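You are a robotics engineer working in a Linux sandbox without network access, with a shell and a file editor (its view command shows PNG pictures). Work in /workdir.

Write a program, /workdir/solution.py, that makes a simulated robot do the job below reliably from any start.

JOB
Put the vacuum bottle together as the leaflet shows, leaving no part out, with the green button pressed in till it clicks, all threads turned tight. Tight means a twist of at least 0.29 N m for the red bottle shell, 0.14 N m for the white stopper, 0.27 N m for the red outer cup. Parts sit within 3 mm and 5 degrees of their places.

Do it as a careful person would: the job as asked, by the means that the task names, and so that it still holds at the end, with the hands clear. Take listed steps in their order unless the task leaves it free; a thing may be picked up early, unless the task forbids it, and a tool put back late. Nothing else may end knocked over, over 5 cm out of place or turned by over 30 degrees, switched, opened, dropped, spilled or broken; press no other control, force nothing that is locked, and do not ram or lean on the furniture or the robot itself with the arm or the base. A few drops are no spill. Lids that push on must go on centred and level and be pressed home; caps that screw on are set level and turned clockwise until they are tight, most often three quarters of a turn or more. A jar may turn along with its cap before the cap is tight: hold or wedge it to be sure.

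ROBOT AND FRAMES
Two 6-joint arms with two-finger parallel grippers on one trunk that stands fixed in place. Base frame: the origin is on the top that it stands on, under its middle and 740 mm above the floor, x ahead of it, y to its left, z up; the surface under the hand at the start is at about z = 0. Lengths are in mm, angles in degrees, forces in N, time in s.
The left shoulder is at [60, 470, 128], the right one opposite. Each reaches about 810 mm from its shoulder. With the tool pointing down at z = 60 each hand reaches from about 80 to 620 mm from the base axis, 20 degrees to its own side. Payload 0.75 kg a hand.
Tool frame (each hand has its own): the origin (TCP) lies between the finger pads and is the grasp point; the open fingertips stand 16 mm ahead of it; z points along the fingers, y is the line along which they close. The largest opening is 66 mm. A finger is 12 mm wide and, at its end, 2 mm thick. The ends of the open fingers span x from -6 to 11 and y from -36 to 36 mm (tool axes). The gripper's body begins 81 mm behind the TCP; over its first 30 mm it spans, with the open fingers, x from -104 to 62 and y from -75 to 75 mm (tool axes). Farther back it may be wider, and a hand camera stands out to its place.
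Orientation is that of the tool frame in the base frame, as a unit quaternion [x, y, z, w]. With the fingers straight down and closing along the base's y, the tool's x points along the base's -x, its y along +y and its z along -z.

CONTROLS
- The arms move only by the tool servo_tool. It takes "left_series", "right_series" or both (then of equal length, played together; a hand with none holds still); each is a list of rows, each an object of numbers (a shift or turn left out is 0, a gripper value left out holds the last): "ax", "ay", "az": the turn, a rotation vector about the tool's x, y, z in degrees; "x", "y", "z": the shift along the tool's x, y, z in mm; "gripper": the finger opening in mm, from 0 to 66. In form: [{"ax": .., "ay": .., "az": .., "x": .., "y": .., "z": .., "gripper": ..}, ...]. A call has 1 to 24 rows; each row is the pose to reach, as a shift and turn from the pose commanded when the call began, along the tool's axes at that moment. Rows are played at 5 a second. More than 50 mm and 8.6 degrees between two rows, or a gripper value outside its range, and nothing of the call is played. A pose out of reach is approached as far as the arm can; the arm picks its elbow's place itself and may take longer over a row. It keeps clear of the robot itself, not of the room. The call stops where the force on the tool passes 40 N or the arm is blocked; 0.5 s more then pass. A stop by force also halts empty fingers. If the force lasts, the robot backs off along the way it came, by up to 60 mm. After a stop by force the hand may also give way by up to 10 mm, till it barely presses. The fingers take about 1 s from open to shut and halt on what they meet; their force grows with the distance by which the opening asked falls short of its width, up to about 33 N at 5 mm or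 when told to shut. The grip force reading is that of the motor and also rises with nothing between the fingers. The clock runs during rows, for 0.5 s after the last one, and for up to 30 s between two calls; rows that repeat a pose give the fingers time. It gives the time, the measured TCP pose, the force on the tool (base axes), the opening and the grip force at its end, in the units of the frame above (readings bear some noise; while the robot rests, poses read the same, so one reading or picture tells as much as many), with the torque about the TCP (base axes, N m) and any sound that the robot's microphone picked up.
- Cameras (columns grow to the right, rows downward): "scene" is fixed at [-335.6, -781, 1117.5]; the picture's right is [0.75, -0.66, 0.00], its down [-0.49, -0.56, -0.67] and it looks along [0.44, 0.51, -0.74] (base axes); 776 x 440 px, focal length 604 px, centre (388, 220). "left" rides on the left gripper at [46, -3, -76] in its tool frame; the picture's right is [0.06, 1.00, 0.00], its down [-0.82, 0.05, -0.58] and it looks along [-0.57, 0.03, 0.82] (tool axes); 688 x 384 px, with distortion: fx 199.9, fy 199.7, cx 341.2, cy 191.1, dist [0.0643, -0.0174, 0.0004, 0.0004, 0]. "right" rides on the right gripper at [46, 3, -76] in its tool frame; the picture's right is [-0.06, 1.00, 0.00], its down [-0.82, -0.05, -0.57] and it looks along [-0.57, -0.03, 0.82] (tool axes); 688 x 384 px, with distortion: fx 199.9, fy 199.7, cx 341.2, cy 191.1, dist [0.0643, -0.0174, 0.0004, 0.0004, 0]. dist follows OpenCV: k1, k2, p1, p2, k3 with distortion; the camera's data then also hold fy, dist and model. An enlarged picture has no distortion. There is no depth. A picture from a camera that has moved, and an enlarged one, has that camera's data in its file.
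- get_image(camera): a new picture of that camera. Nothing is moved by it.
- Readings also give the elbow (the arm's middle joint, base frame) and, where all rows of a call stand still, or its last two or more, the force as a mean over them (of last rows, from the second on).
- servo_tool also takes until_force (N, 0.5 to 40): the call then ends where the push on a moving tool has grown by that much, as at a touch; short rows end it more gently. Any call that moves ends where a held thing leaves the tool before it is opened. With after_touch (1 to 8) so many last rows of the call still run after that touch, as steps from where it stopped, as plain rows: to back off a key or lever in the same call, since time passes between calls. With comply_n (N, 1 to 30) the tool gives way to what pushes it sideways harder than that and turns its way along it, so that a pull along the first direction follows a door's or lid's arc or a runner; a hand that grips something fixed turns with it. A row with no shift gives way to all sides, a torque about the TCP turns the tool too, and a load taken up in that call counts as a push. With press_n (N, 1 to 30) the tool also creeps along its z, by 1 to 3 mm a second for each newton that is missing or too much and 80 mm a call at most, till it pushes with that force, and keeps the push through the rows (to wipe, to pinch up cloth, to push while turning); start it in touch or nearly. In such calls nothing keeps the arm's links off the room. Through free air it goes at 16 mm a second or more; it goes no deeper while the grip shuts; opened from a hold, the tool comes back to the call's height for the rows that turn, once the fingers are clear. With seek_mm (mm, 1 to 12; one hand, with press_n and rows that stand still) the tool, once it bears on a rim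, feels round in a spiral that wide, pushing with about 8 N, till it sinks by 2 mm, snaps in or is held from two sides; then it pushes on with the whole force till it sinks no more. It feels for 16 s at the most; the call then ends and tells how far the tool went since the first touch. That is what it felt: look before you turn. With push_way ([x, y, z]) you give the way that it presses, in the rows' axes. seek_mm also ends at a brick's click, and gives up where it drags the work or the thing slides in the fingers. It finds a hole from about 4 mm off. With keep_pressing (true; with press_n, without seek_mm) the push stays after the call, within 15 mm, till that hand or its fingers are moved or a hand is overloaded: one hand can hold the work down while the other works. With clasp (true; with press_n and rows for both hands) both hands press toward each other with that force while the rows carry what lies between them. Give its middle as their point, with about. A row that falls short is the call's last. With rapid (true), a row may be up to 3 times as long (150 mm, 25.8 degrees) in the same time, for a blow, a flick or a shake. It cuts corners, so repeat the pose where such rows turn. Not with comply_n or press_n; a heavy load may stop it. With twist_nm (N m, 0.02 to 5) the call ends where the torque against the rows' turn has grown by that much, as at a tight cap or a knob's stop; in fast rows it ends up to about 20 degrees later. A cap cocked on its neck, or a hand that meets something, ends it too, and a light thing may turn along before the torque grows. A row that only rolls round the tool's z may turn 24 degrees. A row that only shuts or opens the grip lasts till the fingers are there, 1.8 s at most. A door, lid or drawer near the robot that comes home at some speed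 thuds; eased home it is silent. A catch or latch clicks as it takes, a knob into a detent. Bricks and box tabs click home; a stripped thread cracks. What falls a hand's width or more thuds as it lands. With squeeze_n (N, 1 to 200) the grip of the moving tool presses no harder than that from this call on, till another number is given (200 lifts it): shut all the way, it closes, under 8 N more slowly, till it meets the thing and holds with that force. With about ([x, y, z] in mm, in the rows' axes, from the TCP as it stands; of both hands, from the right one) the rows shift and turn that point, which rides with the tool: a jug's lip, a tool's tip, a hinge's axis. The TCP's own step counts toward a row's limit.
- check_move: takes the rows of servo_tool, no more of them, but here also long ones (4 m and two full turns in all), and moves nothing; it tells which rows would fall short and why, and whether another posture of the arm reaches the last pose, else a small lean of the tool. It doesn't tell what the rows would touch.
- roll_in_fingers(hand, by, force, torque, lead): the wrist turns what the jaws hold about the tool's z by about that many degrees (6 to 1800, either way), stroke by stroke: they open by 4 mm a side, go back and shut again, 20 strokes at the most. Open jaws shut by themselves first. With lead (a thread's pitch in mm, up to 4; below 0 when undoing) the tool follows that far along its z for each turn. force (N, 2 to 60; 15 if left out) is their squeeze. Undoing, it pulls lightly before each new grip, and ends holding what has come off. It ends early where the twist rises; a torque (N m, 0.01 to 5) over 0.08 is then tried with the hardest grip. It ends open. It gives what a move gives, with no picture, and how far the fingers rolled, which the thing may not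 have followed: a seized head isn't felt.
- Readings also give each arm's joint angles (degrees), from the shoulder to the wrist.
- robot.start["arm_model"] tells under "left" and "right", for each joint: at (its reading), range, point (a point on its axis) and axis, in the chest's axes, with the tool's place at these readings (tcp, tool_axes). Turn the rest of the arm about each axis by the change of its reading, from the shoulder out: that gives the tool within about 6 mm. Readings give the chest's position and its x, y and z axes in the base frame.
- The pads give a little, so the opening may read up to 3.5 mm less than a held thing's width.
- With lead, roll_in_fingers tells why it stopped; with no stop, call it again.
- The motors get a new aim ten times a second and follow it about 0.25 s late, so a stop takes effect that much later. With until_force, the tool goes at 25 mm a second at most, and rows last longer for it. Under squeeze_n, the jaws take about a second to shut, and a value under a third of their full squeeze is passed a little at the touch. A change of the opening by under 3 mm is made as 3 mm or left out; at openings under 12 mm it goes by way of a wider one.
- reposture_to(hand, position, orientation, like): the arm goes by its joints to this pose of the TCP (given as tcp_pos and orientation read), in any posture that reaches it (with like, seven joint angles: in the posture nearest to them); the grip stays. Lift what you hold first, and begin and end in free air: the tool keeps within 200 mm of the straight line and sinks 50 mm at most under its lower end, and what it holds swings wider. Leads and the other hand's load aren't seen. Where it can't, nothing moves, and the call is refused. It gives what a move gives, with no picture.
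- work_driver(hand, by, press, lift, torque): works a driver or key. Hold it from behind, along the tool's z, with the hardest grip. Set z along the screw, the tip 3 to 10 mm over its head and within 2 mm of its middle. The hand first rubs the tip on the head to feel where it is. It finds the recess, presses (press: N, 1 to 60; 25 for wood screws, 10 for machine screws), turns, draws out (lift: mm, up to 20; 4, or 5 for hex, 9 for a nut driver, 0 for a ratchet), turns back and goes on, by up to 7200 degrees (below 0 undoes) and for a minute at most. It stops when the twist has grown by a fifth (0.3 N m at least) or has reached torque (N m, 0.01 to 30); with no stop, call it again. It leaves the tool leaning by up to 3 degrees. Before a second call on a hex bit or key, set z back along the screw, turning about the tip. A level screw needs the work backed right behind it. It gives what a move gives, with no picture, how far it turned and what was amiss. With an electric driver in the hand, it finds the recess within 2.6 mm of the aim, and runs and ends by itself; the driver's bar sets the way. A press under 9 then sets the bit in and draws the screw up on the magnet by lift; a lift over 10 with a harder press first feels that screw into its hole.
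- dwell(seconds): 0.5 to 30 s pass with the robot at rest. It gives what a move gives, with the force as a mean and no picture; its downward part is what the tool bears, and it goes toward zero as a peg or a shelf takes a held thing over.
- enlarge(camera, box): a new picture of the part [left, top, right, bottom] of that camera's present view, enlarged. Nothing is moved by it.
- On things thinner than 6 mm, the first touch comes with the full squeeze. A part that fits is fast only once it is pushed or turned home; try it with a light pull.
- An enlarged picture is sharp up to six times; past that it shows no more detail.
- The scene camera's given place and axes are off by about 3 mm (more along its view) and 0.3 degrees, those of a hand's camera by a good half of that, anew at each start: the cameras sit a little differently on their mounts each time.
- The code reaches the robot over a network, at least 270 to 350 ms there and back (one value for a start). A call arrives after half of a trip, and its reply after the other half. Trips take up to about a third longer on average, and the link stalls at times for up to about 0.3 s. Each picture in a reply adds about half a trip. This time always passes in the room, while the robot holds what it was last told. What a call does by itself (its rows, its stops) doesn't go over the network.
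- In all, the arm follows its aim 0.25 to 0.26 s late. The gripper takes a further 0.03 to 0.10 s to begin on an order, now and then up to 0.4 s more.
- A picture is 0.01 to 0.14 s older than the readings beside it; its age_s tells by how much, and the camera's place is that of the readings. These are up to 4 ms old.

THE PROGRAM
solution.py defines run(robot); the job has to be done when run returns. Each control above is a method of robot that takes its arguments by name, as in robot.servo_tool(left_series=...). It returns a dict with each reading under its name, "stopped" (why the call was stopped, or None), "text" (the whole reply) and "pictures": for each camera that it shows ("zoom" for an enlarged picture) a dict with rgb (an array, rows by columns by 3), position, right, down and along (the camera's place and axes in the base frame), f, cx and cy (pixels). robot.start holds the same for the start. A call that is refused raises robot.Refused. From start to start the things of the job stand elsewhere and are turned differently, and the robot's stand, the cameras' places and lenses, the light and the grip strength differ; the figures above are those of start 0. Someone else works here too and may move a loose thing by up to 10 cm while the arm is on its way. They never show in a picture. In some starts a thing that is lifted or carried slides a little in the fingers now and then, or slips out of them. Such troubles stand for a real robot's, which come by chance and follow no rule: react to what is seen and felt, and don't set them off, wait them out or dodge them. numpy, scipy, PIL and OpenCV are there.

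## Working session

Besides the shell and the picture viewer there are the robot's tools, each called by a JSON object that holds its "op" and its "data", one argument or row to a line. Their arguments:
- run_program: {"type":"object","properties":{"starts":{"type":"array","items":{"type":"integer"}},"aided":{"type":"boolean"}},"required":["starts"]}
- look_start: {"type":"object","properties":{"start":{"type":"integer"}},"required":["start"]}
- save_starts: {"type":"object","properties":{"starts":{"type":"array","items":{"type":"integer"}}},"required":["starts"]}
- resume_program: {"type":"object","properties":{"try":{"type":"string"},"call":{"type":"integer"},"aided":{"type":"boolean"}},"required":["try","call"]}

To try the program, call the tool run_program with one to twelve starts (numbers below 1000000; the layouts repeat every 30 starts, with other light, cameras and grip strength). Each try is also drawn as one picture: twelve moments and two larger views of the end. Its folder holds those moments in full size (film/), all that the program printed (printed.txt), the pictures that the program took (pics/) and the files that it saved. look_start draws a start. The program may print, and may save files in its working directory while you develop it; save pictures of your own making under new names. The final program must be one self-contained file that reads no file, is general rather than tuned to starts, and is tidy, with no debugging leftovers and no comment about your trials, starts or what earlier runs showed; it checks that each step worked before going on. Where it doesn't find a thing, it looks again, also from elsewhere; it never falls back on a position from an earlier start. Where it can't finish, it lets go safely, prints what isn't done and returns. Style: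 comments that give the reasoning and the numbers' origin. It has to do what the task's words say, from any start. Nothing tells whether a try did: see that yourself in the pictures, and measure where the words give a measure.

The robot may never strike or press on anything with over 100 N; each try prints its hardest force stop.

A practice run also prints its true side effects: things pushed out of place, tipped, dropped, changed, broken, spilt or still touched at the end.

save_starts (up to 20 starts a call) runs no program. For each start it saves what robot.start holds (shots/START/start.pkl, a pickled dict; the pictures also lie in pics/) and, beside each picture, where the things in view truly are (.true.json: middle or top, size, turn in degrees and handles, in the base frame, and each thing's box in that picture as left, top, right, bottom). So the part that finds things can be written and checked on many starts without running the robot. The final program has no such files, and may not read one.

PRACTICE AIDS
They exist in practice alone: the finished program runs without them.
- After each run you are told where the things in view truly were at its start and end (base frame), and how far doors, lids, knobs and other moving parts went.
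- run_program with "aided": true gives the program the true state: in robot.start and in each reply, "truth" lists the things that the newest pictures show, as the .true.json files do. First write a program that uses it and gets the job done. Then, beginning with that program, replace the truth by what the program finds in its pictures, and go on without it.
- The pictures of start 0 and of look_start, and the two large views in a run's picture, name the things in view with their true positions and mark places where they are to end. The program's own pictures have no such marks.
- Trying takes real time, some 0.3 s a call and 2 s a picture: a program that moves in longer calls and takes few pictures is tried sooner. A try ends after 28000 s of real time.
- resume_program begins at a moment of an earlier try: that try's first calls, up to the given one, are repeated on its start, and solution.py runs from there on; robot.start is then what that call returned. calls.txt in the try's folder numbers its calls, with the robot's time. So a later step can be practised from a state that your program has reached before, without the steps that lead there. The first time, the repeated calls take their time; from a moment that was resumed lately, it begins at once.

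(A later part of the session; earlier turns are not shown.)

```bash
cd /workdir && cat src/10_frames.py src/20_shapes.py src/30_arm.py
```

```text
"""Puts the vacuum bottle together in the order of its leaflet.

The arms are soft and their readings are a few degrees off, so nothing is done by readings alone.
The outlines of known shapes are fitted to the pictures, and one Kalman filter turns these fits
into the places of the parts, the cameras and the hands. Lengths are in mm, angles in radians.
"""
import functools
import itertools

import cv2
import numpy as np
from scipy.spatial import ConvexHull

DEG = np.pi / 180
EX, EY, EZ = np.eye(3)


class Setback(Exception):
    """A move did not have its effect; the step is taken up again after a new look."""


# ---------------------------------------------------------------------------------------------
# Frames: a pose is a 4 x 4 matrix, a twist is (shift, rotation vector).

def length(v):
    return np.linalg.norm(v, axis=-1)


def unit(v):
    return v / np.maximum(length(v), 1e-12)[..., None]


def cross_matrix(v):
    return np.array([[0, -v[2], v[1]], [v[2], 0, -v[0]], [-v[1], v[0], 0]])


def angle_between(a, b):
    return np.arccos(np.clip(unit(a) @ unit(b), -1, 1))


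def shift(offset):
    pose = np.eye(4)
    pose[:3, 3] = offset
    return pose


def turn(vector, about=None):
    pose = np.eye(4)
    pose[:3, :3] = cv2.Rodrigues(np.array(vector, float))[0]
    if about is not None:
        pose[:3, 3] = about - pose[:3, :3] @ about
    return pose


def swing(a, b, about=None):
    """The shortest turn that takes direction a to direction b."""
    axis = np.cross(a, b)
    return turn((unit(axis) if length(axis) > 1e-9 else EY) * angle_between(a, b), about)


def inverse(pose):
    result = np.eye(4)
    result[:3, :3] = pose[:3, :3].T
    result[:3, 3] = -pose[:3, 3] @ pose[:3, :3]
    return result


def carry(pose, points):
    return points @ pose[:3, :3].T + pose[:3, 3]


def twisted(pose, twist, point):
    """The pose after a twist about one of its own points; the twist is in the outer axes."""
    return shift(twist[:3]) @ turn(twist[3:], carry(pose, point)) @ pose


def twist_between(a, b, point=np.zeros(3)):
    """The twist that takes pose a to pose b: the inverse of twisted()."""
    m = b[:3, :3] @ a[:3, :3].T
    sine = np.array([m[2, 1] - m[1, 2], m[0, 2] - m[2, 0], m[1, 0] - m[0, 1]]) / 2
    angle = np.arctan2(length(sine), (np.trace(m) - 1) / 2)
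    return np.r_[carry(b, point) - carry(a, point), unit(sine) * angle]


def transfer(rotation, point):
    """Matrix that gives a twist about another point and in other axes."""
    matrix = np.kron(np.eye(2), rotation.T)
    matrix[:3, 3:] = -rotation.T @ cross_matrix(point)
    return matrix


def spread(shifts, turns):
    """Covariance of a pose from standard deviations in mm and degrees."""
    return np.diag(np.r_[np.broadcast_to(shifts, 3), np.broadcast_to(turns, 3) * DEG] ** 2)
# ---------------------------------------------------------------------------------------------
# Shapes. Each solid tells where rays meet it, how far points are from it and where its edges lie.

class Turned:
    """A solid of revolution about z, from its counter-clockwise (radius, height) outline."""

    MARGIN = 70  # distances are tabulated this far around the solid

    def __init__(self, outline, offset=(0, 0, 0)):
        self.outline = np.array(outline, float)
        self.offset = np.array(offset, float)
        self.sides = np.roll(self.outline, -1, 0) - self.outline
        self.normals = unit(self.sides[:, ::-1] * [1, -1])
        self.real = 2 * self.outline[:, 0] + self.sides[:, 0] > 0  # the axis is no surface
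        self.table = None

    def pierce(self, eye, rays):
        """How far each ray goes until it meets the solid: every side is a piece of a cone."""
        eye = eye - self.offset
        start, side = self.outline[self.real], self.sides[self.real]
        rise = np.where(abs(side[:, 1]) < 1e-3, 1e-3, side[:, 1])
        slope = side[:, 0] / rise
        radius, growth = start[:, 0] + slope * (eye[2] - start[:, 1]), slope * rays[:, 2:]
        a = 1 - rays[:, 2:] ** 2 - growth ** 2
        b = (rays[:, :2] @ eye[:2])[:, None] - radius * growth
        square = b * b - a * (eye[:2] @ eye[:2] - radius ** 2)
        way = (np.multiply.outer([1, -1], np.sqrt(np.maximum(square, 0))) - b) / (a + 1e-12)
        share = (eye[2] + way * rays[:, 2:] - start[:, 1]) / rise
        return np.where((square > 0) & (share >= 0) & (share <= 1) & (way > 0), way, np.inf).min((0, 2))

    def distance(self, points):
        if self.table is None:
            r, z = (self.outline.max(0) + [self.MARGIN, 2 * self.MARGIN]).astype(int)
            grid = np.stack(np.meshgrid(np.arange(2 * r), np.arange(2 * z), indexing='ij'), -1) / 2
            gap = grid[:, :, None] - [0, self.MARGIN] - self.outline[self.real]
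            sides = self.sides[self.real]
            share = np.clip((gap * sides).sum(-1) / (sides ** 2).sum(-1), 0, 1)
            self.table = length(gap - share[..., None] * sides).min(-1)
            inside = np.zeros(self.table.shape, np.uint8)
            cv2.fillPoly(inside, [np.int32(np.round(2 * (self.outline[:, ::-1] + [self.MARGIN, 0])))], 1)
            self.table[inside > 0] *= -1
        points = points - self.offset
        cells = np.int32(2 * np.c_[length(points[:, :2]), points[:, 2] + self.MARGIN] + 0.5)
        return self.table[tuple(np.clip(cells, 0, np.array(self.table.shape) - 1).T)]

    def ring(self, radius, height, step):
        angles = np.linspace(0, 2 * np.pi, max(12, int(2 * np.pi * radius / step)), endpoint=False) + height
        outward = np.c_[np.cos(angles), np.sin(angles), 0 * angles]
        return self.offset + radius * outward + height * EZ, outward[:, [1, 0, 2]] * [-1, 1, 0]

    def edges(self, eye, step):
        """Points and directions on the creases, and on the lines where the sight grazes a side."""
        eye = eye - self.offset
        found = []
        for i, (corner, side, normal) in enumerate(zip(self.outline, self.sides, self.normals)):
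            if corner[0] > 0 and normal @ self.normals[i - 1] < np.cos(20 * DEG):
                found.append(self.ring(*corner, step))
            count = int(length(side) / step + 0.5)
            cosine = (normal @ corner - normal[1] * eye[2]) / (normal[0] * length(eye[:2]) + 1e-9)
            if count and normal[0] > 0.05 and abs(cosine) < 1:
                for angle in np.arctan2(eye[1], eye[0]) + np.arccos(cosine) * np.array([1, -1]):
                    plane = np.array([[np.cos(angle), np.sin(angle), 0], EZ])
                    line = corner + np.outer((np.arange(count) + 0.5) / count, side)
                    found.append((self.offset + line @ plane, np.tile(unit(side) @ plane, (count, 1))))
        return found

    def skin(self, step):
        rings = [self.ring(*(corner + share * side), step)[0]
                 for corner, side in zip(self.outline[self.real], self.sides[self.real])
                 for share in np.linspace(0, 1, int(length(side) / step) + 1, endpoint=False)]
        return np.concatenate(rings)


class Block:
    """The convex hull of some corners; lines are the pairs of corners that show as edges."""

    def __init__(self, corners, lines=()):
        self.corners = np.array(corners, float)
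        self.hull = ConvexHull(self.corners)
        self.planes = np.unique(self.hull.equations.round(5), axis=0)
        self.lines = lines

    def pierce(self, eye, rays):
        height, closing = self.planes @ np.r_[eye, 1], rays @ self.planes[:, :3].T + 1e-12
        way = -height / closing
        enter = np.where(closing < 0, way, -np.inf).max(1)
        leave = np.where(closing > 0, way, np.inf).min(1)
        return np.where((enter < leave) & (enter > 0), enter, np.inf)

    def distance(self, points):
        return (points @ self.planes[:, :3].T + self.planes[:, 3]).max(1)

    def line(self, pair, step):
        a, b = self.corners[list(pair)]
        count = int(length(b - a) / step) + 1
        return a + np.outer((np.arange(count) + 0.5) / count, b - a), np.tile(unit(b - a), (count, 1))

    def edges(self, eye, step):
        return [self.line(pair, step) for pair in self.lines]

    def skin(self, step):
        pairs = {tuple(sorted(pair)) for face in self.hull.simplices for pair in itertools.combinations(face, 2)}
        return np.concatenate([self.corners] + [self.line(pair, step)[0] for pair in sorted(pairs)])


def box(xs, ys, zs, lines=()):
    return Block(list(itertools.product(xs, ys, zs)), lines)


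def rod(radius, height, offset=(0, 0, 0)):
    return Turned([(0, 0), (radius, 0), (radius, height), (0, height)], offset)


def tube(inner, outer, height, offset=(0, 0, 0)):
    return Turned([(inner, 0), (outer, 0), (outer, height), (inner, height)], offset)


class Shape:
    """Solids that move as one."""

    def __init__(self, *solids, step=12):
        self.solids = solids
        self.skin = np.concatenate([solid.skin(step) for solid in solids])
        self.middle = (self.skin.min(0) + self.skin.max(0)) / 2
        self.reach = length(self.skin - self.middle).max() + 1

    def pierce(self, eye, rays):
        way = np.full(len(rays), np.inf)
        near = length(np.cross(rays, self.middle - eye)) < self.reach
        if near.any():
            way[near] = np.min([solid.pierce(eye, rays[near]) for solid in self.solids], 0)
        return way

    def distance(self, points):
        gap = length(points - self.middle) - self.reach
        near = gap < Turned.MARGIN
        if near.any():
            gap[near] = np.min([solid.distance(points[near]) for solid in self.solids], 0)
        return gap

    def normals(self, points):
        return unit(np.array([self.distance(points + 0.8 * a) - self.distance(points - 0.8 * a) for a in np.eye(3)]).T)

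    def edges(self, eye, step):
        found = [edge for solid in self.solids for edge in solid.edges(eye, step)]
        return np.concatenate([edge[0] for edge in found]), np.concatenate([edge[1] for edge in found])


class Part(Shape):
    """A part of the bottle. Its frame lies in the middle of its underside, z along its axis."""

    def __init__(self, colour, seat, outline, *more):
        super().__init__(Turned(outline), *more, step=8)
        self.colour = colour
        self.seat = seat  # height of its underside over that of the foot, once in place
        self.radius, self.height = np.max(outline, 0)
        self.centre = EZ * self.height / 2


# The outlines were measured in enlarged pictures of the parts; the order is the leaflet's.
PARTS = {
    'foot': Part('dark', 0, [(0, 0), (48, 0), (48, 8), (39.5, 8), (39.5, 16.8), (37.4, 20), (31.9, 20),
                             (29.9, 16.9), (29.9, 8), (0, 8)]),
    'cushion': Part('orange', 8, [(0, 0), (27, 0), (29, 1.9), (29, 24), (23.6, 24), (20.6, 19.4),
                                  (20.6, 10), (0, 10)]),
    'liner': Part('mirror', 18, [(0, 0), (18, 0), (20.2, 2), (20.2, 17), (35, 28.3), (35, 96.3), (21.2, 118.4),
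                                 (21.2, 123.4), (16.4, 123.4), (16.4, 143.5), (15.2, 145), (14.3, 145),
                                 (13.2, 143), (13.2, 100), (0, 100)]),
    'gasket': Part('white', 141.4, [(18, 0), (21, 0), (21, 11), (18, 11), (16.9, 9.4), (16.9, 1.4)]),
    'shell': Part('red', 8, [(41.1, 0), (43, 0), (43, 114.6), (28.4, 136), (24.9, 136), (24.9, 160), (16.6, 160),
                             (16.6, 171.2), (16, 172), (13.2, 172), (13.2, 157), (22, 157), (22, 138),
                             (39.7, 114), (39.7, 2)]),
    'bumper': Part('dark', 8, [(44.9, 0), (48, 0), (48, 30), (44.9, 30), (44, 27.7), (44, 0.9)]),
    'ring': Part('yellow', 143, [(26.5, 0), (31, 0), (31, 8), (26.5, 8)], tube(11, 17, 6, (44, 0, 1))),
    'strainer': Part('metal', 146, [(0, 0), (11, 0), (11.8, 0.7), (11.8, 34), (16, 34), (16, 43), (9.6, 43),
                                    (9.6, 3), (0, 3)]),
    'stopper': Part('white', 169, [(17.5, 0), (20, 0), (20, 27.3), (18.4, 29), (5.5, 29), (4.3, 26.8),
                                   (4.3, 23), (0, 23), (0, 21), (17.5, 21)]),
    'button': Part('green', 193, [(0, 0), (2.9, 0), (3.9, 0.8), (3.9, 5), (9, 5), (9, 12.7), (7.5, 14.5),
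                                  (0, 14.5)]),
    'inner cup': Part('cream', 168, [(21.5, 0), (24, 0), (24, 41.8), (22, 44), (0, 44), (0, 41), (21.5, 41)]),
    'outer cup': Part('red', 151, [(26.5, 0), (29.5, 0), (29.5, 62.7), (27.6, 65), (0, 65), (0, 62), (26.5, 62)]),
}


def assembly(names):
    """Some parts in their seats as one shape in the foot's frame; its colour is that of the largest."""
    if len(names) == 1:
        return PARTS['foot']
    largest = PARTS['shell' if 'shell' in names else 'liner' if 'liner' in names else 'foot']
    return Part(largest.colour, 0, PARTS['foot'].solids[0].outline,
                *(Turned(PARTS[name].solids[0].outline, EZ * PARTS[name].seat) for name in names if name != 'foot'))


# The work board, with its frame on the table under its middle, and the wooden nests on it.
BOARD_TOP = 8
BOARD_HALF = np.array([185, 450])
BOX_EDGES = [(a, a + bit) for a in range(8) for bit in (1, 2, 4) if not a & bit]
NESTS = Shape(tube(21, 27, 12, (-45, -170, BOARD_TOP)), tube(12.5, 17.5, 12, (85, -100, BOARD_TOP)),
              tube(5, 9, 4, (-65, -385, BOARD_TOP)))
BOARD = Shape(box((-185, 185), (-450, 450), (0, BOARD_TOP), BOX_EDGES), *NESTS.solids)

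# What stands round the board, in its frame: the leaflet on its stand (which is given 80 mm of play
# to either side), the cloth and the wall.
LEAFLET = Shape(Block([(x, y, z) for y in (-290, 290) for x, z in ((194, 0), (285, 268), (300, 268), (395, 0))]))
CLOTH = Shape(box((-175, 45), (-640, -475), (0, 75)))
WALL = Shape(box((-900, 900), (680, 900), (0, 1200)), step=500)
# The mast rises from the base's origin, leans back to a knee and carries a head.
MAST = Shape(rod(50, 80), box((-185, -135), (-25, 25), (570, 740)), box((-150, -65), (-65, 65), (635, 745)),
             Block([(x + lean, y, z) for x in (-25, 25) for y in (-25, 25) for lean, z in ((10, 50), (-162, 572))]),
             step=100)
# ---------------------------------------------------------------------------------------------
# The arms. Joints: yaw, shoulder, elbow, roll, pitch, spin. The lengths are those of arm_model.

SIDES = ('left', 'right')
SHOULDER = {'left': np.array([60., 470, 128]), 'right': np.array([60., -470, 128])}
READING_SIGN = {'left': np.array([-1, 1, 1, -1, 1, -1]), 'right': np.ones(6)}
JOINT_AXES = np.array([EZ, EY, EY, EZ, EY, EZ])
LINKS = np.array([[0, 0, 0], [59.55, 0, 300], [0, 0, 300], [0, 0, 0], [0, 0, 0], [0, 0, 199.8]])
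# The joints' ranges less a reserve; the pitch also keeps off 0, where roll and spin fall together.
LOWEST = np.array([-150, -100, 19, -165, 14, -168]) * DEG
HIGHEST = np.array([150, 67, 170, 165, 121, 168]) * DEG
FULL_OPENING = 66


def other(side):
    return SIDES[side == 'left']


def chain(side, joints):
    """The frames of the six links, each at its joint, and of the tool."""
    pose, frames = shift(SHOULDER[side]), []
    for axis, angle, link in zip(JOINT_AXES, joints, LINKS):
        frames.append(pose @ turn(axis * angle))
        pose = frames[-1] @ shift(link)
    return frames + [pose]


def tool_pose(side, joints):
    return chain(side, joints)[-1]


def joint_twists(side, joints, point=np.zeros(3)):
    """The tool's twist about a point of the room for each joint."""
    frames = np.array(chain(side, joints)[:6])
    axes = np.einsum('nij,nj->ni', frames[:, :3, :3], JOINT_AXES)
    return np.c_[np.cross(axes, point - frames[:, :3, 3]), axes].T


def joints_for(side, pose):
    """Joint angles with the elbow up; out of reach they are those of the stretched arm."""
    wrist = carry(pose, -LINKS[5]) - SHOULDER[side]
    upper, fore, kink = length(LINKS[1]), length(LINKS[2]), np.arctan2(LINKS[1, 0], LINKS[1, 2])
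    bend = np.arccos(np.clip((wrist @ wrist - upper ** 2 - fore ** 2) / (2 * upper * fore), -1, 1))
    yaw, elbow = np.arctan2(wrist[1], wrist[0]), bend + kink
    shoulder = (np.arctan2(length(wrist[:2]), wrist[2]) - kink
                - np.arctan2(fore * np.sin(bend), upper + fore * np.cos(bend)))
    m = turn(-EY * (shoulder + elbow)) @ turn(-EZ * yaw) @ pose
    return np.array([yaw, shoulder, elbow, np.arctan2(m[1, 2], m[0, 2]), np.arccos(np.clip(m[2, 2], -1, 1)),
                     np.arctan2(m[2, 1], -m[2, 0])])


def leeway(joints):
    """The least angle by which any joint stays inside its range."""
    return min((joints - LOWEST).min(), (HIGHEST - joints).min())


# A finger, with y = 0 at the inside of its tip: a wedge whose inner face flares by 6 degrees. The
# first five corners span the three edges that the hand's camera sees against the background.
FINGER_CORNERS = np.array([(17.83, 22.75, -30), (8.58, 2.62, 16), (8.13, 0, 16), (-0.95, 0, 16), (-19.45, 5.21, -35),
                           (-0.95, 2.6, 16), (20, 5.2, -35), (-19, 22.7, -30)])
FINGER_ROOT = np.array(list(itertools.product((-28, 28), (6.5, 26), (-43, -56)))
                       + list(itertools.product((-19, 19), (6, 25), (-33, -75))))
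FINGERS = {sign: Shape(Block(FINGER_CORNERS * [1, sign, 1], [(0, 1), (2, 3), (3, 4)]),
                       Block(FINGER_ROOT * [1, sign, 1]), step=9) for sign in (1, -1)}
FINGERTIP = np.array([3.6, 0, 16])
PAD = np.array([2.5, 0, 13])  # where the fingers bear on what they hold
# Rail, camera, bracket and motors, in the tool's frame.
PALM = Shape(box((-21, 21), (-77, 77), (-100, -73)), box((20, 62), (-12, 12), (-95, -78)),
             box((-106, -25), (-23, 23), (-137, -90)), box((-38, 38), (-38, 38), (-200, -100)), step=16)
PEDESTAL = Shape(rod(75, 170, (0, 0, -128)), rod(120, 25, (0, 0, -128)), step=100)
UPPER_ARM = Shape(rod(45, 300), rod(62, 90, (35, 0, 250)), step=40)
FOREARM = Shape(rod(28, 300), rod(42, 140, (0, 0, 190)), rod(50, 90), step=30)


def hand_pieces(pose, opening):
    return [(PALM, pose)] + [(FINGERS[sign], pose @ shift(EY * sign * opening / 2)) for sign in (1, -1)]


def arm_pieces(side, joints, opening):
    frames = chain(side, joints)
    return [(UPPER_ARM, frames[1]), (FOREARM, frames[2])] + hand_pieces(frames[6], opening)


def skin_of(pieces):
    return np.concatenate([carry(pose, shape.skin) for shape, pose in pieces])


def clearance(points, pieces):
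    """The least distance from any of the points to any of the pieces."""
    low, high = points.min(0), points.max(0)
    gap = float(Turned.MARGIN)
    for shape, pose in pieces:
        middle = carry(pose, shape.middle)
        if length(middle - np.clip(middle, low, high)) - shape.reach < gap:
            gap = min(gap, shape.distance(carry(inverse(pose), points)).min())
    return gap
```

```bash
cd /workdir && cat src/40_view.py src/50_belief.py
```

```text
# ---------------------------------------------------------------------------------------------
# Pictures, and the fit of a shape's edges to them. All of it is in the camera's frame.

# Colours as they were measured in pictures that show the board's wood as WOOD: the direction in RGB,
# how many degrees it may be off, and the range of lengths from shade to light.
WOOD = np.array([96, 72, 52])
COLOURS = {
    'wood': ((73, 55, 40), 2.0, 40, 190), 'table': ((49, 66, 57), 2.0, 50, 240),
    'red': ((95, 25, 19), 5.5, 30, 200), 'orange': ((88, 43, 20), 4.5, 45, 240),
    'yellow': ((79, 59, 19), 4.5, 55, 280), 'green': ((42, 77, 48), 4.0, 40, 200),
    'white': ((60, 58, 55), 2.5, 85, 450), 'cream': ((64, 59, 49), 2.2, 85, 420),
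    'metal': ((60, 58, 55), 4.0, 0, 250), 'dark': ((60, 57, 56), 3.5, 0, 100),
    'mirror': ((59, 60, 54), 12, 0, 450),
}


class View:
    DIRECTIONS = 8

    def __init__(self, camera, picture, gain=1):
        self.camera, self.gain = camera, gain
        self.rgb = picture['rgb']
        self.focal = picture['f']
        self.centre = np.array([picture['cx'], picture['cy']]) - 0.5
        self.size = np.array(self.rgb.shape[1::-1])
        # In logarithms an edge is as strong in shade as in light; the 20 damps the grain of dark parts.
        self.log = np.log(cv2.GaussianBlur(self.rgb.astype(np.float32), (0, 0), 0.8) + 20)
        self.edge_maps, self.tints = None, {}

    def project(self, points):
        return self.centre + self.focal * points[..., :2] / np.maximum(points[..., 2:], 1e-3)

    def rays(self, pixels):
        return unit(np.c_[(pixels - self.centre) / self.focal, np.ones(len(pixels))])

    def contains(self, pixels, border=3):
        return ((pixels > border) & (pixels < self.size - 1 - border)).all(-1)

    def cells(self, pixels):
        """Row and column of the nearest pixels."""
        return tuple(np.clip(pixels[..., i] + 0.5, 0, self.size[i] - 1).astype(np.intp) for i in (1, 0))

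    def evidence(self, colour, pixels):
        """Near 1 where pixels have a colour, near -1 where they show wood or table instead, else near 0."""
        if colour not in self.tints:
            shown = (np.exp(self.log[::2, ::2]) - 19.5) * self.gain
            light = length(shown)
            weights = []
            for direction, tolerance, darkest, lightest in map(COLOURS.get, dict.fromkeys((colour, 'wood', 'table'))):
                angle = np.arccos(np.clip(shown @ unit(np.array(direction)) / light, -1, 1))
                width = np.hypot(tolerance * DEG, 1.5 / light)  # the grain is about 1.5 levels
                beyond = np.log(np.clip(light, darkest, lightest) / light) / 0.15
                weights.append(np.exp(-0.5 * (angle / width) ** 2 - 0.5 * beyond ** 2) * 3 * DEG / width)
            self.tints[colour] = (weights[0] - sum(weights[1:])) / (sum(weights) + 0.03)
            if colour == 'mirror':  # it shows the wood too, but in streaks that the board does not have
                grey, window = self.log[::2, ::2].mean(2), (int(np.clip(self.focal / 250, 5, 15)) | 1,) * 2
                streaks = np.sqrt(abs(cv2.blur(grey * grey, window) - cv2.blur(grey, window) ** 2))
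                self.tints[colour] = np.maximum(self.tints[colour], np.clip(streaks / 0.04 - 1.3, -1, 1))
        rows, columns = self.cells(pixels)
        return self.tints[colour][rows // 2, columns // 2] * self.contains(pixels, 0)

    def edge_likeness(self, pixels, normals, tolerance):
        """Near 1 where an edge runs close by in the right direction, near 0 in clutter or blank."""
        if self.edge_maps is None:
            smooth = cv2.GaussianBlur(self.log, (0, 0), 0.9)
            dx, dy = (cv2.Sobel(smooth, cv2.CV_32F, *order) * 250 for order in ((1, 0), (0, 1)))
            grain = np.median(np.hypot(dx, dy).max(2))
            level = max(50, 3.5 * grain)
            found = cv2.Canny(dx.astype(np.int16), dy.astype(np.int16), 0.6 * level, level, L2gradient=True) > 0
            doubled = np.arctan2(2 * (dx * dy).sum(2), (dx * dx - dy * dy).sum(2))
            self.edge_maps = np.array([
                cv2.distanceTransform(np.uint8(~(found & (np.cos(doubled - angle) > np.cos(36 * DEG)))), cv2.DIST_L2, 3)
                for angle in np.arange(self.DIRECTIONS) * 2 * np.pi / self.DIRECTIONS]).clip(0, 999)
        way = np.round(np.arctan2(normals[:, 1], normals[:, 0]) * self.DIRECTIONS / np.pi).astype(int)
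        rows, columns = self.cells(pixels)
        along, across = (np.exp(-0.5 * (self.edge_maps[(way + k) % self.DIRECTIONS, rows, columns] / tolerance) ** 2)
                         for k in (0, self.DIRECTIONS // 2))
        return (along - 0.4 * across) * self.contains(pixels)

    def crossings(self, pixels, normals, span):
        """Offsets and weights of the five strongest edges that cross each normal within the span."""
        steps = np.arange(-span - 2, span + 3)[:, None]
        colours = 0
        for sideways in (-1.5, 0, 1.5):
            at = np.float32((pixels + sideways * normals[:, ::-1] * [1, -1])[:, None] + steps * normals[:, None])
            colours += cv2.remap(self.log, at[..., 0], at[..., 1], cv2.INTER_LINEAR, borderMode=cv2.BORDER_REPLICATE)
        slope = length(colours[:, 2:] - colours[:, :-2]) / 6
        before, here, after = slope[:, :-2], slope[:, 1:-1], slope[:, 2:]
        peaks = np.where((here > before) & (here >= after), here, 0)
        best = np.argsort(-peaks, 1)[:, :5]
        before, after, peaks = (np.take_along_axis(a, best, 1) for a in (before, after, peaks))
        offsets = best - span + np.clip(0.5 * (before - after) / np.minimum(before - 2 * peaks + after, -1e-9), -.5, .5)
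        return offsets, peaks ** 2 / (peaks ** 2 + 0.04 ** 2)  # a step of 4 % a pixel counts half


def unhidden(points, pieces, slack=1.0):
    """Which points the camera sees past the pieces."""
    ways = length(points)
    seen = np.ones(len(points), bool)
    for shape, pose in pieces:
        seen &= shape.pierce(inverse(pose)[:3, 3], points / ways[:, None] @ pose[:3, :3]) > ways - slack
    return seen


def silhouette(view, shape, pose):
    """Points on the near side of a shape, evenly spread over its image, and the area of each."""
    pixels = view.project(carry(pose, shape.skin))
    low, high = (np.clip(corner, -0.2 * view.size, 1.2 * view.size) for corner in (pixels.min(0), pixels.max(0)))
    shares = (np.mgrid[:18, :18].reshape(2, -1).T + 0.5) / 18
    rays = view.rays(low + shares * (high - low))
    ways = shape.pierce(inverse(pose)[:3, 3], rays @ pose[:3, :3])
    return (rays * ways[:, None].clip(0, 1e6))[ways < np.inf], np.prod(high - low) / len(shares)


class Edges:
    """The edges that a view would show of some pieces, at about every fourth pixel."""

    def __init__(self, view, pieces, screens):
        found = []
        for shape, pose in pieces:
            step = 4 * length(carry(pose, shape.middle)) / view.focal
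            points, directions = shape.edges(inverse(pose)[:3, 3], np.clip(step, shape.reach / 40, shape.reach / 6))
            found.append(np.c_[carry(pose, points), directions @ pose[:3, :3].T])
        found = np.concatenate(found)
        found = found[unhidden(found[:, :3], pieces, 0.6)]
        whole = len(found)
        found = found[(found[:, 2] > 10) & view.contains(view.project(found[:, :3]))]
        found = found[unhidden(found[:, :3], screens)]
        self.share = len(found) / max(whole, 1)
        self.view, self.pieces, self.points = view, pieces, found[:, :3]
        self.pixels = view.project(self.points)
        self.normals = unit(view.project(self.points + 0.05 * found[:, 3:]) - self.pixels)[:, ::-1] * [1, -1]

    def __len__(self):
        return len(self.points)

    def flow(self, pivot):
        """How each point's pixel moves with a twist about the pivot."""
        depth = self.points[:, 2:, None]
        along = np.dstack([np.tile(np.eye(2), (len(self), 1, 1)), -self.points[:, :2, None] / depth])
        along *= self.view.focal / depth
        return np.dstack([along, np.cross((self.points - pivot)[:, None], along)])

    def beside(self, pixels):
        return unhidden(1e4 * self.view.rays(pixels), self.pieces)

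    def on_outline(self):
        """Which points border on the background, where an edge can be counted on."""
        return self.beside(self.pixels + 1.5 * self.normals) != self.beside(self.pixels - 1.5 * self.normals)

    def surround(self, gap):
        """Pixels of the background at some gap from the edges."""
        pixels = np.r_[self.pixels + gap * self.normals, self.pixels - gap * self.normals]
        return pixels[self.beside(pixels)]


class Match:
    """The pose near a guess at which a body's edges lie best on those of a view.

    pieces(pose) gives the body's pieces; doubt is the guess's covariance about the body's pivot.
    """

    FEWEST = 14

    def __init__(self, view, pieces, pivot, guess, doubt, screens):
        self.pose, self.quality, self.share, self.merit = guess, 0, 0, -np.inf
        edges = Edges(view, pieces(guess), screens)
        if len(edges) < self.FEWEST:
            return
        self.share = edges.share
        twist = self.search(edges, carry(guess, pivot), doubt)
        for span, widths in ((7, (2.5, 2, 1.5)), (5, (1.5, 1.2, 1)), (3, (1, 0.8, 0.8))):
            self.pose = twisted(guess, twist, pivot)
            edges = Edges(view, pieces(self.pose), screens)
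            if len(edges) < self.FEWEST:
                return
            offsets, strengths = view.crossings(edges.pixels, edges.normals, span)
            rows = np.einsum('ni,nij->nj', edges.normals, edges.flow(carry(self.pose, pivot)))
            step = np.zeros(6)
            for width in widths:  # each point is drawn to its edges by their nearness, ever more choosily
                pulls = strengths * np.exp(-0.5 * ((offsets - (rows @ step)[:, None]) / width) ** 2)
                total = pulls.sum(1)
                weights = total / (total + 0.3) / width ** 2
                information = rows.T * weights @ rows
                gradient = rows.T @ (weights * (pulls * offsets).sum(1) / (total + 1e-12))
                step = np.linalg.solve(np.eye(6) + doubt @ information, doubt @ gradient - twist)
            twist = twist + step
        self.pose = twisted(self.pose, step, pivot)
        self.edges, self.share, self.support = edges, edges.share, pulls.max(1)
        outline = edges.on_outline()
        self.quality = (self.support @ (0.15 + outline)) / (0.15 + outline).sum()
        self.merit = (self.support - 0.2 - 0.2 * outline).sum()  # tells poses of one shape apart
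        # Neighbouring points err alike, so all of them count as 12 that are good to half a pixel
        # and to the 0.2 mm of the outlines.
        error = np.hypot(0.5, 0.2 * view.focal / np.median(length(edges.points)))
        trust = min(12, len(edges) / 4) / len(edges) * (width / error) ** 2
        self.information, self.gradient = trust * information, trust * (gradient - information @ step)

    @staticmethod
    def search(edges, pivot, doubt):
        """Tries random twists within the doubt, in ever narrower rounds about the best."""
        values, vectors = np.linalg.eigh(doubt)
        root = vectors * np.sqrt(np.maximum(values, 0))
        some = slice(None, None, len(edges) // 120 + 1)
        flow = edges.flow(pivot)[some] @ root
        squares, ways = np.linalg.eigh(np.einsum('nij,nik->jk', flow, flow) / len(flow))
        root, flow, sways = root @ ways, flow @ ways, np.sqrt(np.maximum(squares, 1e-9))
        best, scope = np.zeros(6), sways.max()
        random = np.random.default_rng(0)
        while scope > 0.9:
            tries = best + random.normal(size=(900, 6)) * np.minimum(1.5 * scope / sways, 1.2) * (sways > scope / 8)
            tries[0] = best
            pixels = edges.pixels[some] + (flow @ tries.T).transpose(2, 0, 1)
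            scores = edges.view.edge_likeness(pixels, edges.normals[some], max(1.2, scope / 3)).mean(1)
            best, scope = tries[np.argmax(scores - 0.004 * (tries ** 2).sum(1))], scope / 2.5
        return root @ best
# ---------------------------------------------------------------------------------------------
# What is believed about the room: one Kalman filter over the joints' errors and the bodies' poses.

def camera_pose(picture):
    u, _, v = np.linalg.svd(np.array([picture['right'], picture['down'], picture['along']]).T)
    pose = shift(picture['position'])
    pose[:3, :3] = u @ v
    return pose


class Body:
    def __init__(self, shape, pivot, index):
        self.shape, self.pivot = shape, pivot
        self.cells = slice(index, index + 6)  # its twist about the pivot, in the parent's axes
        self.parent = None  # a side for that hand, another body, or None for the room
        self.pose = np.eye(4)  # in the parent's frame
        self.known = False


class Belief:
    # A joint's true angle is its reading plus a lasting error of some degrees, plus a passing one
    # that changes with posture and load.
    LASTING = np.array([1.0, 1.8, 2.2, 2.5, 2.5, 2.5]) * DEG
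    PASSING = np.array([0.2, 0.3, 0.3, 0.35, 0.35, 0.35]) * DEG
    POSTURE_CHANGE = 40 * DEG  # over this much joint travel the passing error is a new one

    def __init__(self, start):
        self.errors = {side: slice(12 * i, 12 * i + 12) for i, side in enumerate(SIDES)}
        self.offsets = np.zeros(24)
        shapes = {'scene camera': None, 'left camera': None, 'right camera': None, 'board': BOARD, **PARTS}
        self.bodies = {name: Body(shape, getattr(shape, 'centre', np.zeros(3)), 24 + 6 * i)
                       for i, (name, shape) in enumerate(shapes.items())}
        self.covariance = np.zeros((24 + 6 * len(shapes),) * 2)
        self.covariance[:24, :24] = np.diag(np.tile(np.r_[self.LASTING, self.PASSING], 2) ** 2)
        self.joints, self.opening = {}, {}
        self.read(start)
        # The tolerances of the cameras' mounts are those that the robot's data give.
        self.put('scene camera', camera_pose(start['pictures']['scene']), spread(4, 0.35))
        self.mounts = {side: [] for side in SIDES}
        for side in SIDES:
            self.read_camera(side, start['pictures'][side])
            self.put(side + ' camera', self.mounts[side][0], spread(2, 0.2), side)

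    def read(self, reply):
        for side in SIDES:
            joints = np.delete(reply[side + '_joint angles'], 2) * READING_SIGN[side] * DEG
            # The angles come in tenths of a degree; the finer reading of the TCP sharpens them.
            tcp = np.array(reply[side + '_tcp_pos'])
            rows = joint_twists(side, joints, tcp)[:3]
            miss = tcp - tool_pose(side, joints)[:3, 3]
            self.note_joints(side, joints + rows.T @ np.linalg.solve(rows @ rows.T + 1e4 * np.eye(3), miss))
            self.opening[side] = reply[side + '_width']

    def read_camera(self, side, picture):
        """A hand's picture tells the arm's readings at its moment, given the mean mount so far."""
        mounts = self.mounts[side]
        mounts.append(inverse(tool_pose(side, self.joints[side])) @ camera_pose(picture))
        mount = twisted(mounts[0], np.median([twist_between(mounts[0], m) for m in mounts], 0), np.zeros(3))
        tool = camera_pose(picture) @ inverse(mount)
        miss = twist_between(tool_pose(side, self.joints[side]), tool)
        rows = joint_twists(side, self.joints[side], tool[:3, 3]) * np.repeat([1, 200], 3)[:, None]
        change = np.linalg.solve(rows.T @ rows + 400 * np.eye(6), rows.T @ (miss * np.repeat([1, 200], 3)))
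        self.note_joints(side, self.joints[side] + change)

    def note_joints(self, side, joints):
        travel = length(joints - self.joints.get(side, joints))
        if travel > 0.3 * DEG:
            self.unsettle(side, np.exp(-(travel + 1.5 * DEG) / self.POSTURE_CHANGE))
        self.joints[side] = joints

    def unsettle(self, side, kept):
        """Lets the passing error of an arm fade to the share kept, and a new one take its place."""
        cells = np.arange(6) + self.errors[side].start + 6
        self.offsets[cells] *= kept
        self.covariance[cells] *= kept
        self.covariance[:, cells] *= kept
        self.covariance[cells, cells] += (1 - kept ** 2) * self.PASSING ** 2

    def joint_error(self, side):
        return self.offsets[self.errors[side]].reshape(2, 6).sum(0)

    def true_joints(self, side):
        return self.joints[side] + self.joint_error(side)

    def knows(self, name):
        return name not in self.bodies or self.bodies[name].known and self.knows(self.bodies[name].parent)

    def holder(self, name):
        return self.bodies[name].parent if self.bodies[name].parent in SIDES else None

    def stack(self):
        return [name for name in PARTS if name == 'foot' or self.bodies[name].parent == 'foot']

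    def locate(self, name):
        if name is None:
            return np.eye(4)
        if name in SIDES:
            return tool_pose(name, self.true_joints(name))
        return self.locate(self.bodies[name].parent) @ self.bodies[name].pose

    def relative(self, name, frame):
        return inverse(self.locate(frame)) @ self.locate(name)

    def centre(self, name):
        return carry(self.locate(name), self.bodies[name].pivot)

    def sensitivity(self, name):
        """The twist of a frame about the room's origin for each entry of the state."""
        rows = np.zeros((6, len(self.covariance)))
        if name in SIDES:
            rows[:, self.errors[name]] = np.tile(joint_twists(name, self.true_joints(name)), 2)
        elif name is not None:
            body = self.bodies[name]
            rows = self.sensitivity(body.parent)
            rows[:, body.cells] = np.linalg.inv(transfer(self.locate(body.parent)[:3, :3], self.centre(name)))
        return rows

    def pivot(self, name):
        return FINGERTIP if name in SIDES else self.bodies[name].pivot

    def relative_sensitivity(self, name, frame):
        """The same for a body's twist about its pivot, against another frame and in that one's axes."""
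        to_frame = transfer(self.locate(frame)[:3, :3], carry(self.locate(name), self.pivot(name)))
        return to_frame @ (self.sensitivity(name) - self.sensitivity(frame))

    def doubt(self, name, frame):
        rows = self.relative_sensitivity(name, frame)
        return rows @ self.covariance @ rows.T

    def put(self, name, pose, doubt, parent=None):
        """Sets a body's pose in its parent's frame, regardless of what was believed before."""
        body = self.bodies[name]
        body.pose, body.parent, body.known = pose, parent, True
        self.covariance[body.cells] = self.covariance[:, body.cells] = 0
        self.loosen(name, doubt)

    def forget(self, name):
        self.bodies[name].known, self.bodies[name].parent = False, None

    def loosen(self, name, doubt):
        cells = self.bodies[name].cells
        self.covariance[cells, cells] += doubt

    def attach(self, name, parent):
        """From now on the body moves with another parent."""
        body = self.bodies[name]
        change = np.eye(len(self.covariance))
        change[body.cells] = self.relative_sensitivity(name, parent)
        self.covariance = change @ self.covariance @ change.T
        body.pose, body.parent = self.relative(name, parent), parent

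    def fuse(self, name, frame, pose, information, gradient=np.zeros(6)):
        """Takes in a measured pose of a body in a frame; a few rounds deal with large turns."""
        total = np.zeros(len(self.covariance))
        for _ in range(3):
            rows = self.relative_sensitivity(name, frame)
            miss = twist_between(self.relative(name, frame), pose, self.pivot(name))
            gain = self.covariance @ rows.T @ np.linalg.inv(np.eye(6) + information @ rows @ self.covariance @ rows.T)
            step = gain @ (gradient + information @ (miss + rows @ total)) - total
            total += step
            self.offsets += step[:24]
            for body in self.bodies.values():
                body.pose = twisted(body.pose, step[body.cells], body.pivot)
        self.covariance -= gain @ information @ rows @ self.covariance
        self.covariance = (self.covariance + self.covariance.T) / 2

    def assume(self, name, frame, pose, doubt):
        """Takes in what contact tells about a body's pose in a frame."""
        self.fuse(name, frame, pose, np.linalg.inv(doubt))

    def robot_pieces(self, side):
        return ([(PEDESTAL, shift(SHOULDER[side]))]
                + arm_pieces(side, self.true_joints(side), self.opening[side]))

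    def body_pieces(self, without=()):
        return [(body.shape, self.locate(name)) for name, body in self.bodies.items()
                if body.shape and self.knows(name) and name not in without]

    def screens(self, camera, without=()):
        """All that may hide something from a camera, in its frame."""
        pieces = self.body_pieces(['board', *without]) + [(MAST, np.eye(4))]
        if self.knows('board') and 'board' not in without:
            pieces.append((NESTS, self.locate('board')))
        for side in SIDES:
            arm = self.robot_pieces(side)
            if camera == side + ' camera':  # its own housing is behind it
                arm = arm[:-3] if side in without else arm[:-3] + arm[-2:]
            pieces += arm
        into = inverse(self.locate(camera))
        return [(shape, into @ pose) for shape, pose in pieces]

    def match(self, view, name):
        """Fits a body, or the fingers of the camera's own hand, to a view."""
        if name in SIDES:
            def pieces(pose):
                return hand_pieces(pose, self.opening[name])[1:]
        else:
            def pieces(pose):
                return [(self.bodies[name].shape, pose)]
        guess, doubt = self.relative(name, view.camera), self.doubt(name, view.camera)
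        match = Match(view, pieces, self.pivot(name), guess, doubt, self.screens(view.camera, [name]))
        match.surprise = 0
        if match.quality:  # by how many standard deviations the fit differs from the belief
            pull = match.gradient + match.information @ twist_between(guess, match.pose, self.pivot(name))
            step = np.linalg.solve(np.eye(6) + doubt @ match.information, doubt @ pull)
            match.surprise = np.sqrt(abs(step @ np.linalg.solve(doubt + 1e-12 * np.eye(6), step)))
        return match

    def tint(self, view, name, pose=None):
        """The share of a part that a view should show, and the evidence of its colour there."""
        points, _ = silhouette(view, PARTS[name], self.relative(name, view.camera) if pose is None else pose)
        seen = view.contains(view.project(points)) & unhidden(points, self.screens(view.camera, [name]))
        evidence = view.evidence(PARTS[name].colour, view.project(points[seen]))
        return seen.sum() / max(len(seen), 1), evidence.sum() / (len(evidence) + 3)

    def accept(self, view, name, match):
        self.fuse(name, view.camera, match.pose, match.information, match.gradient)
```

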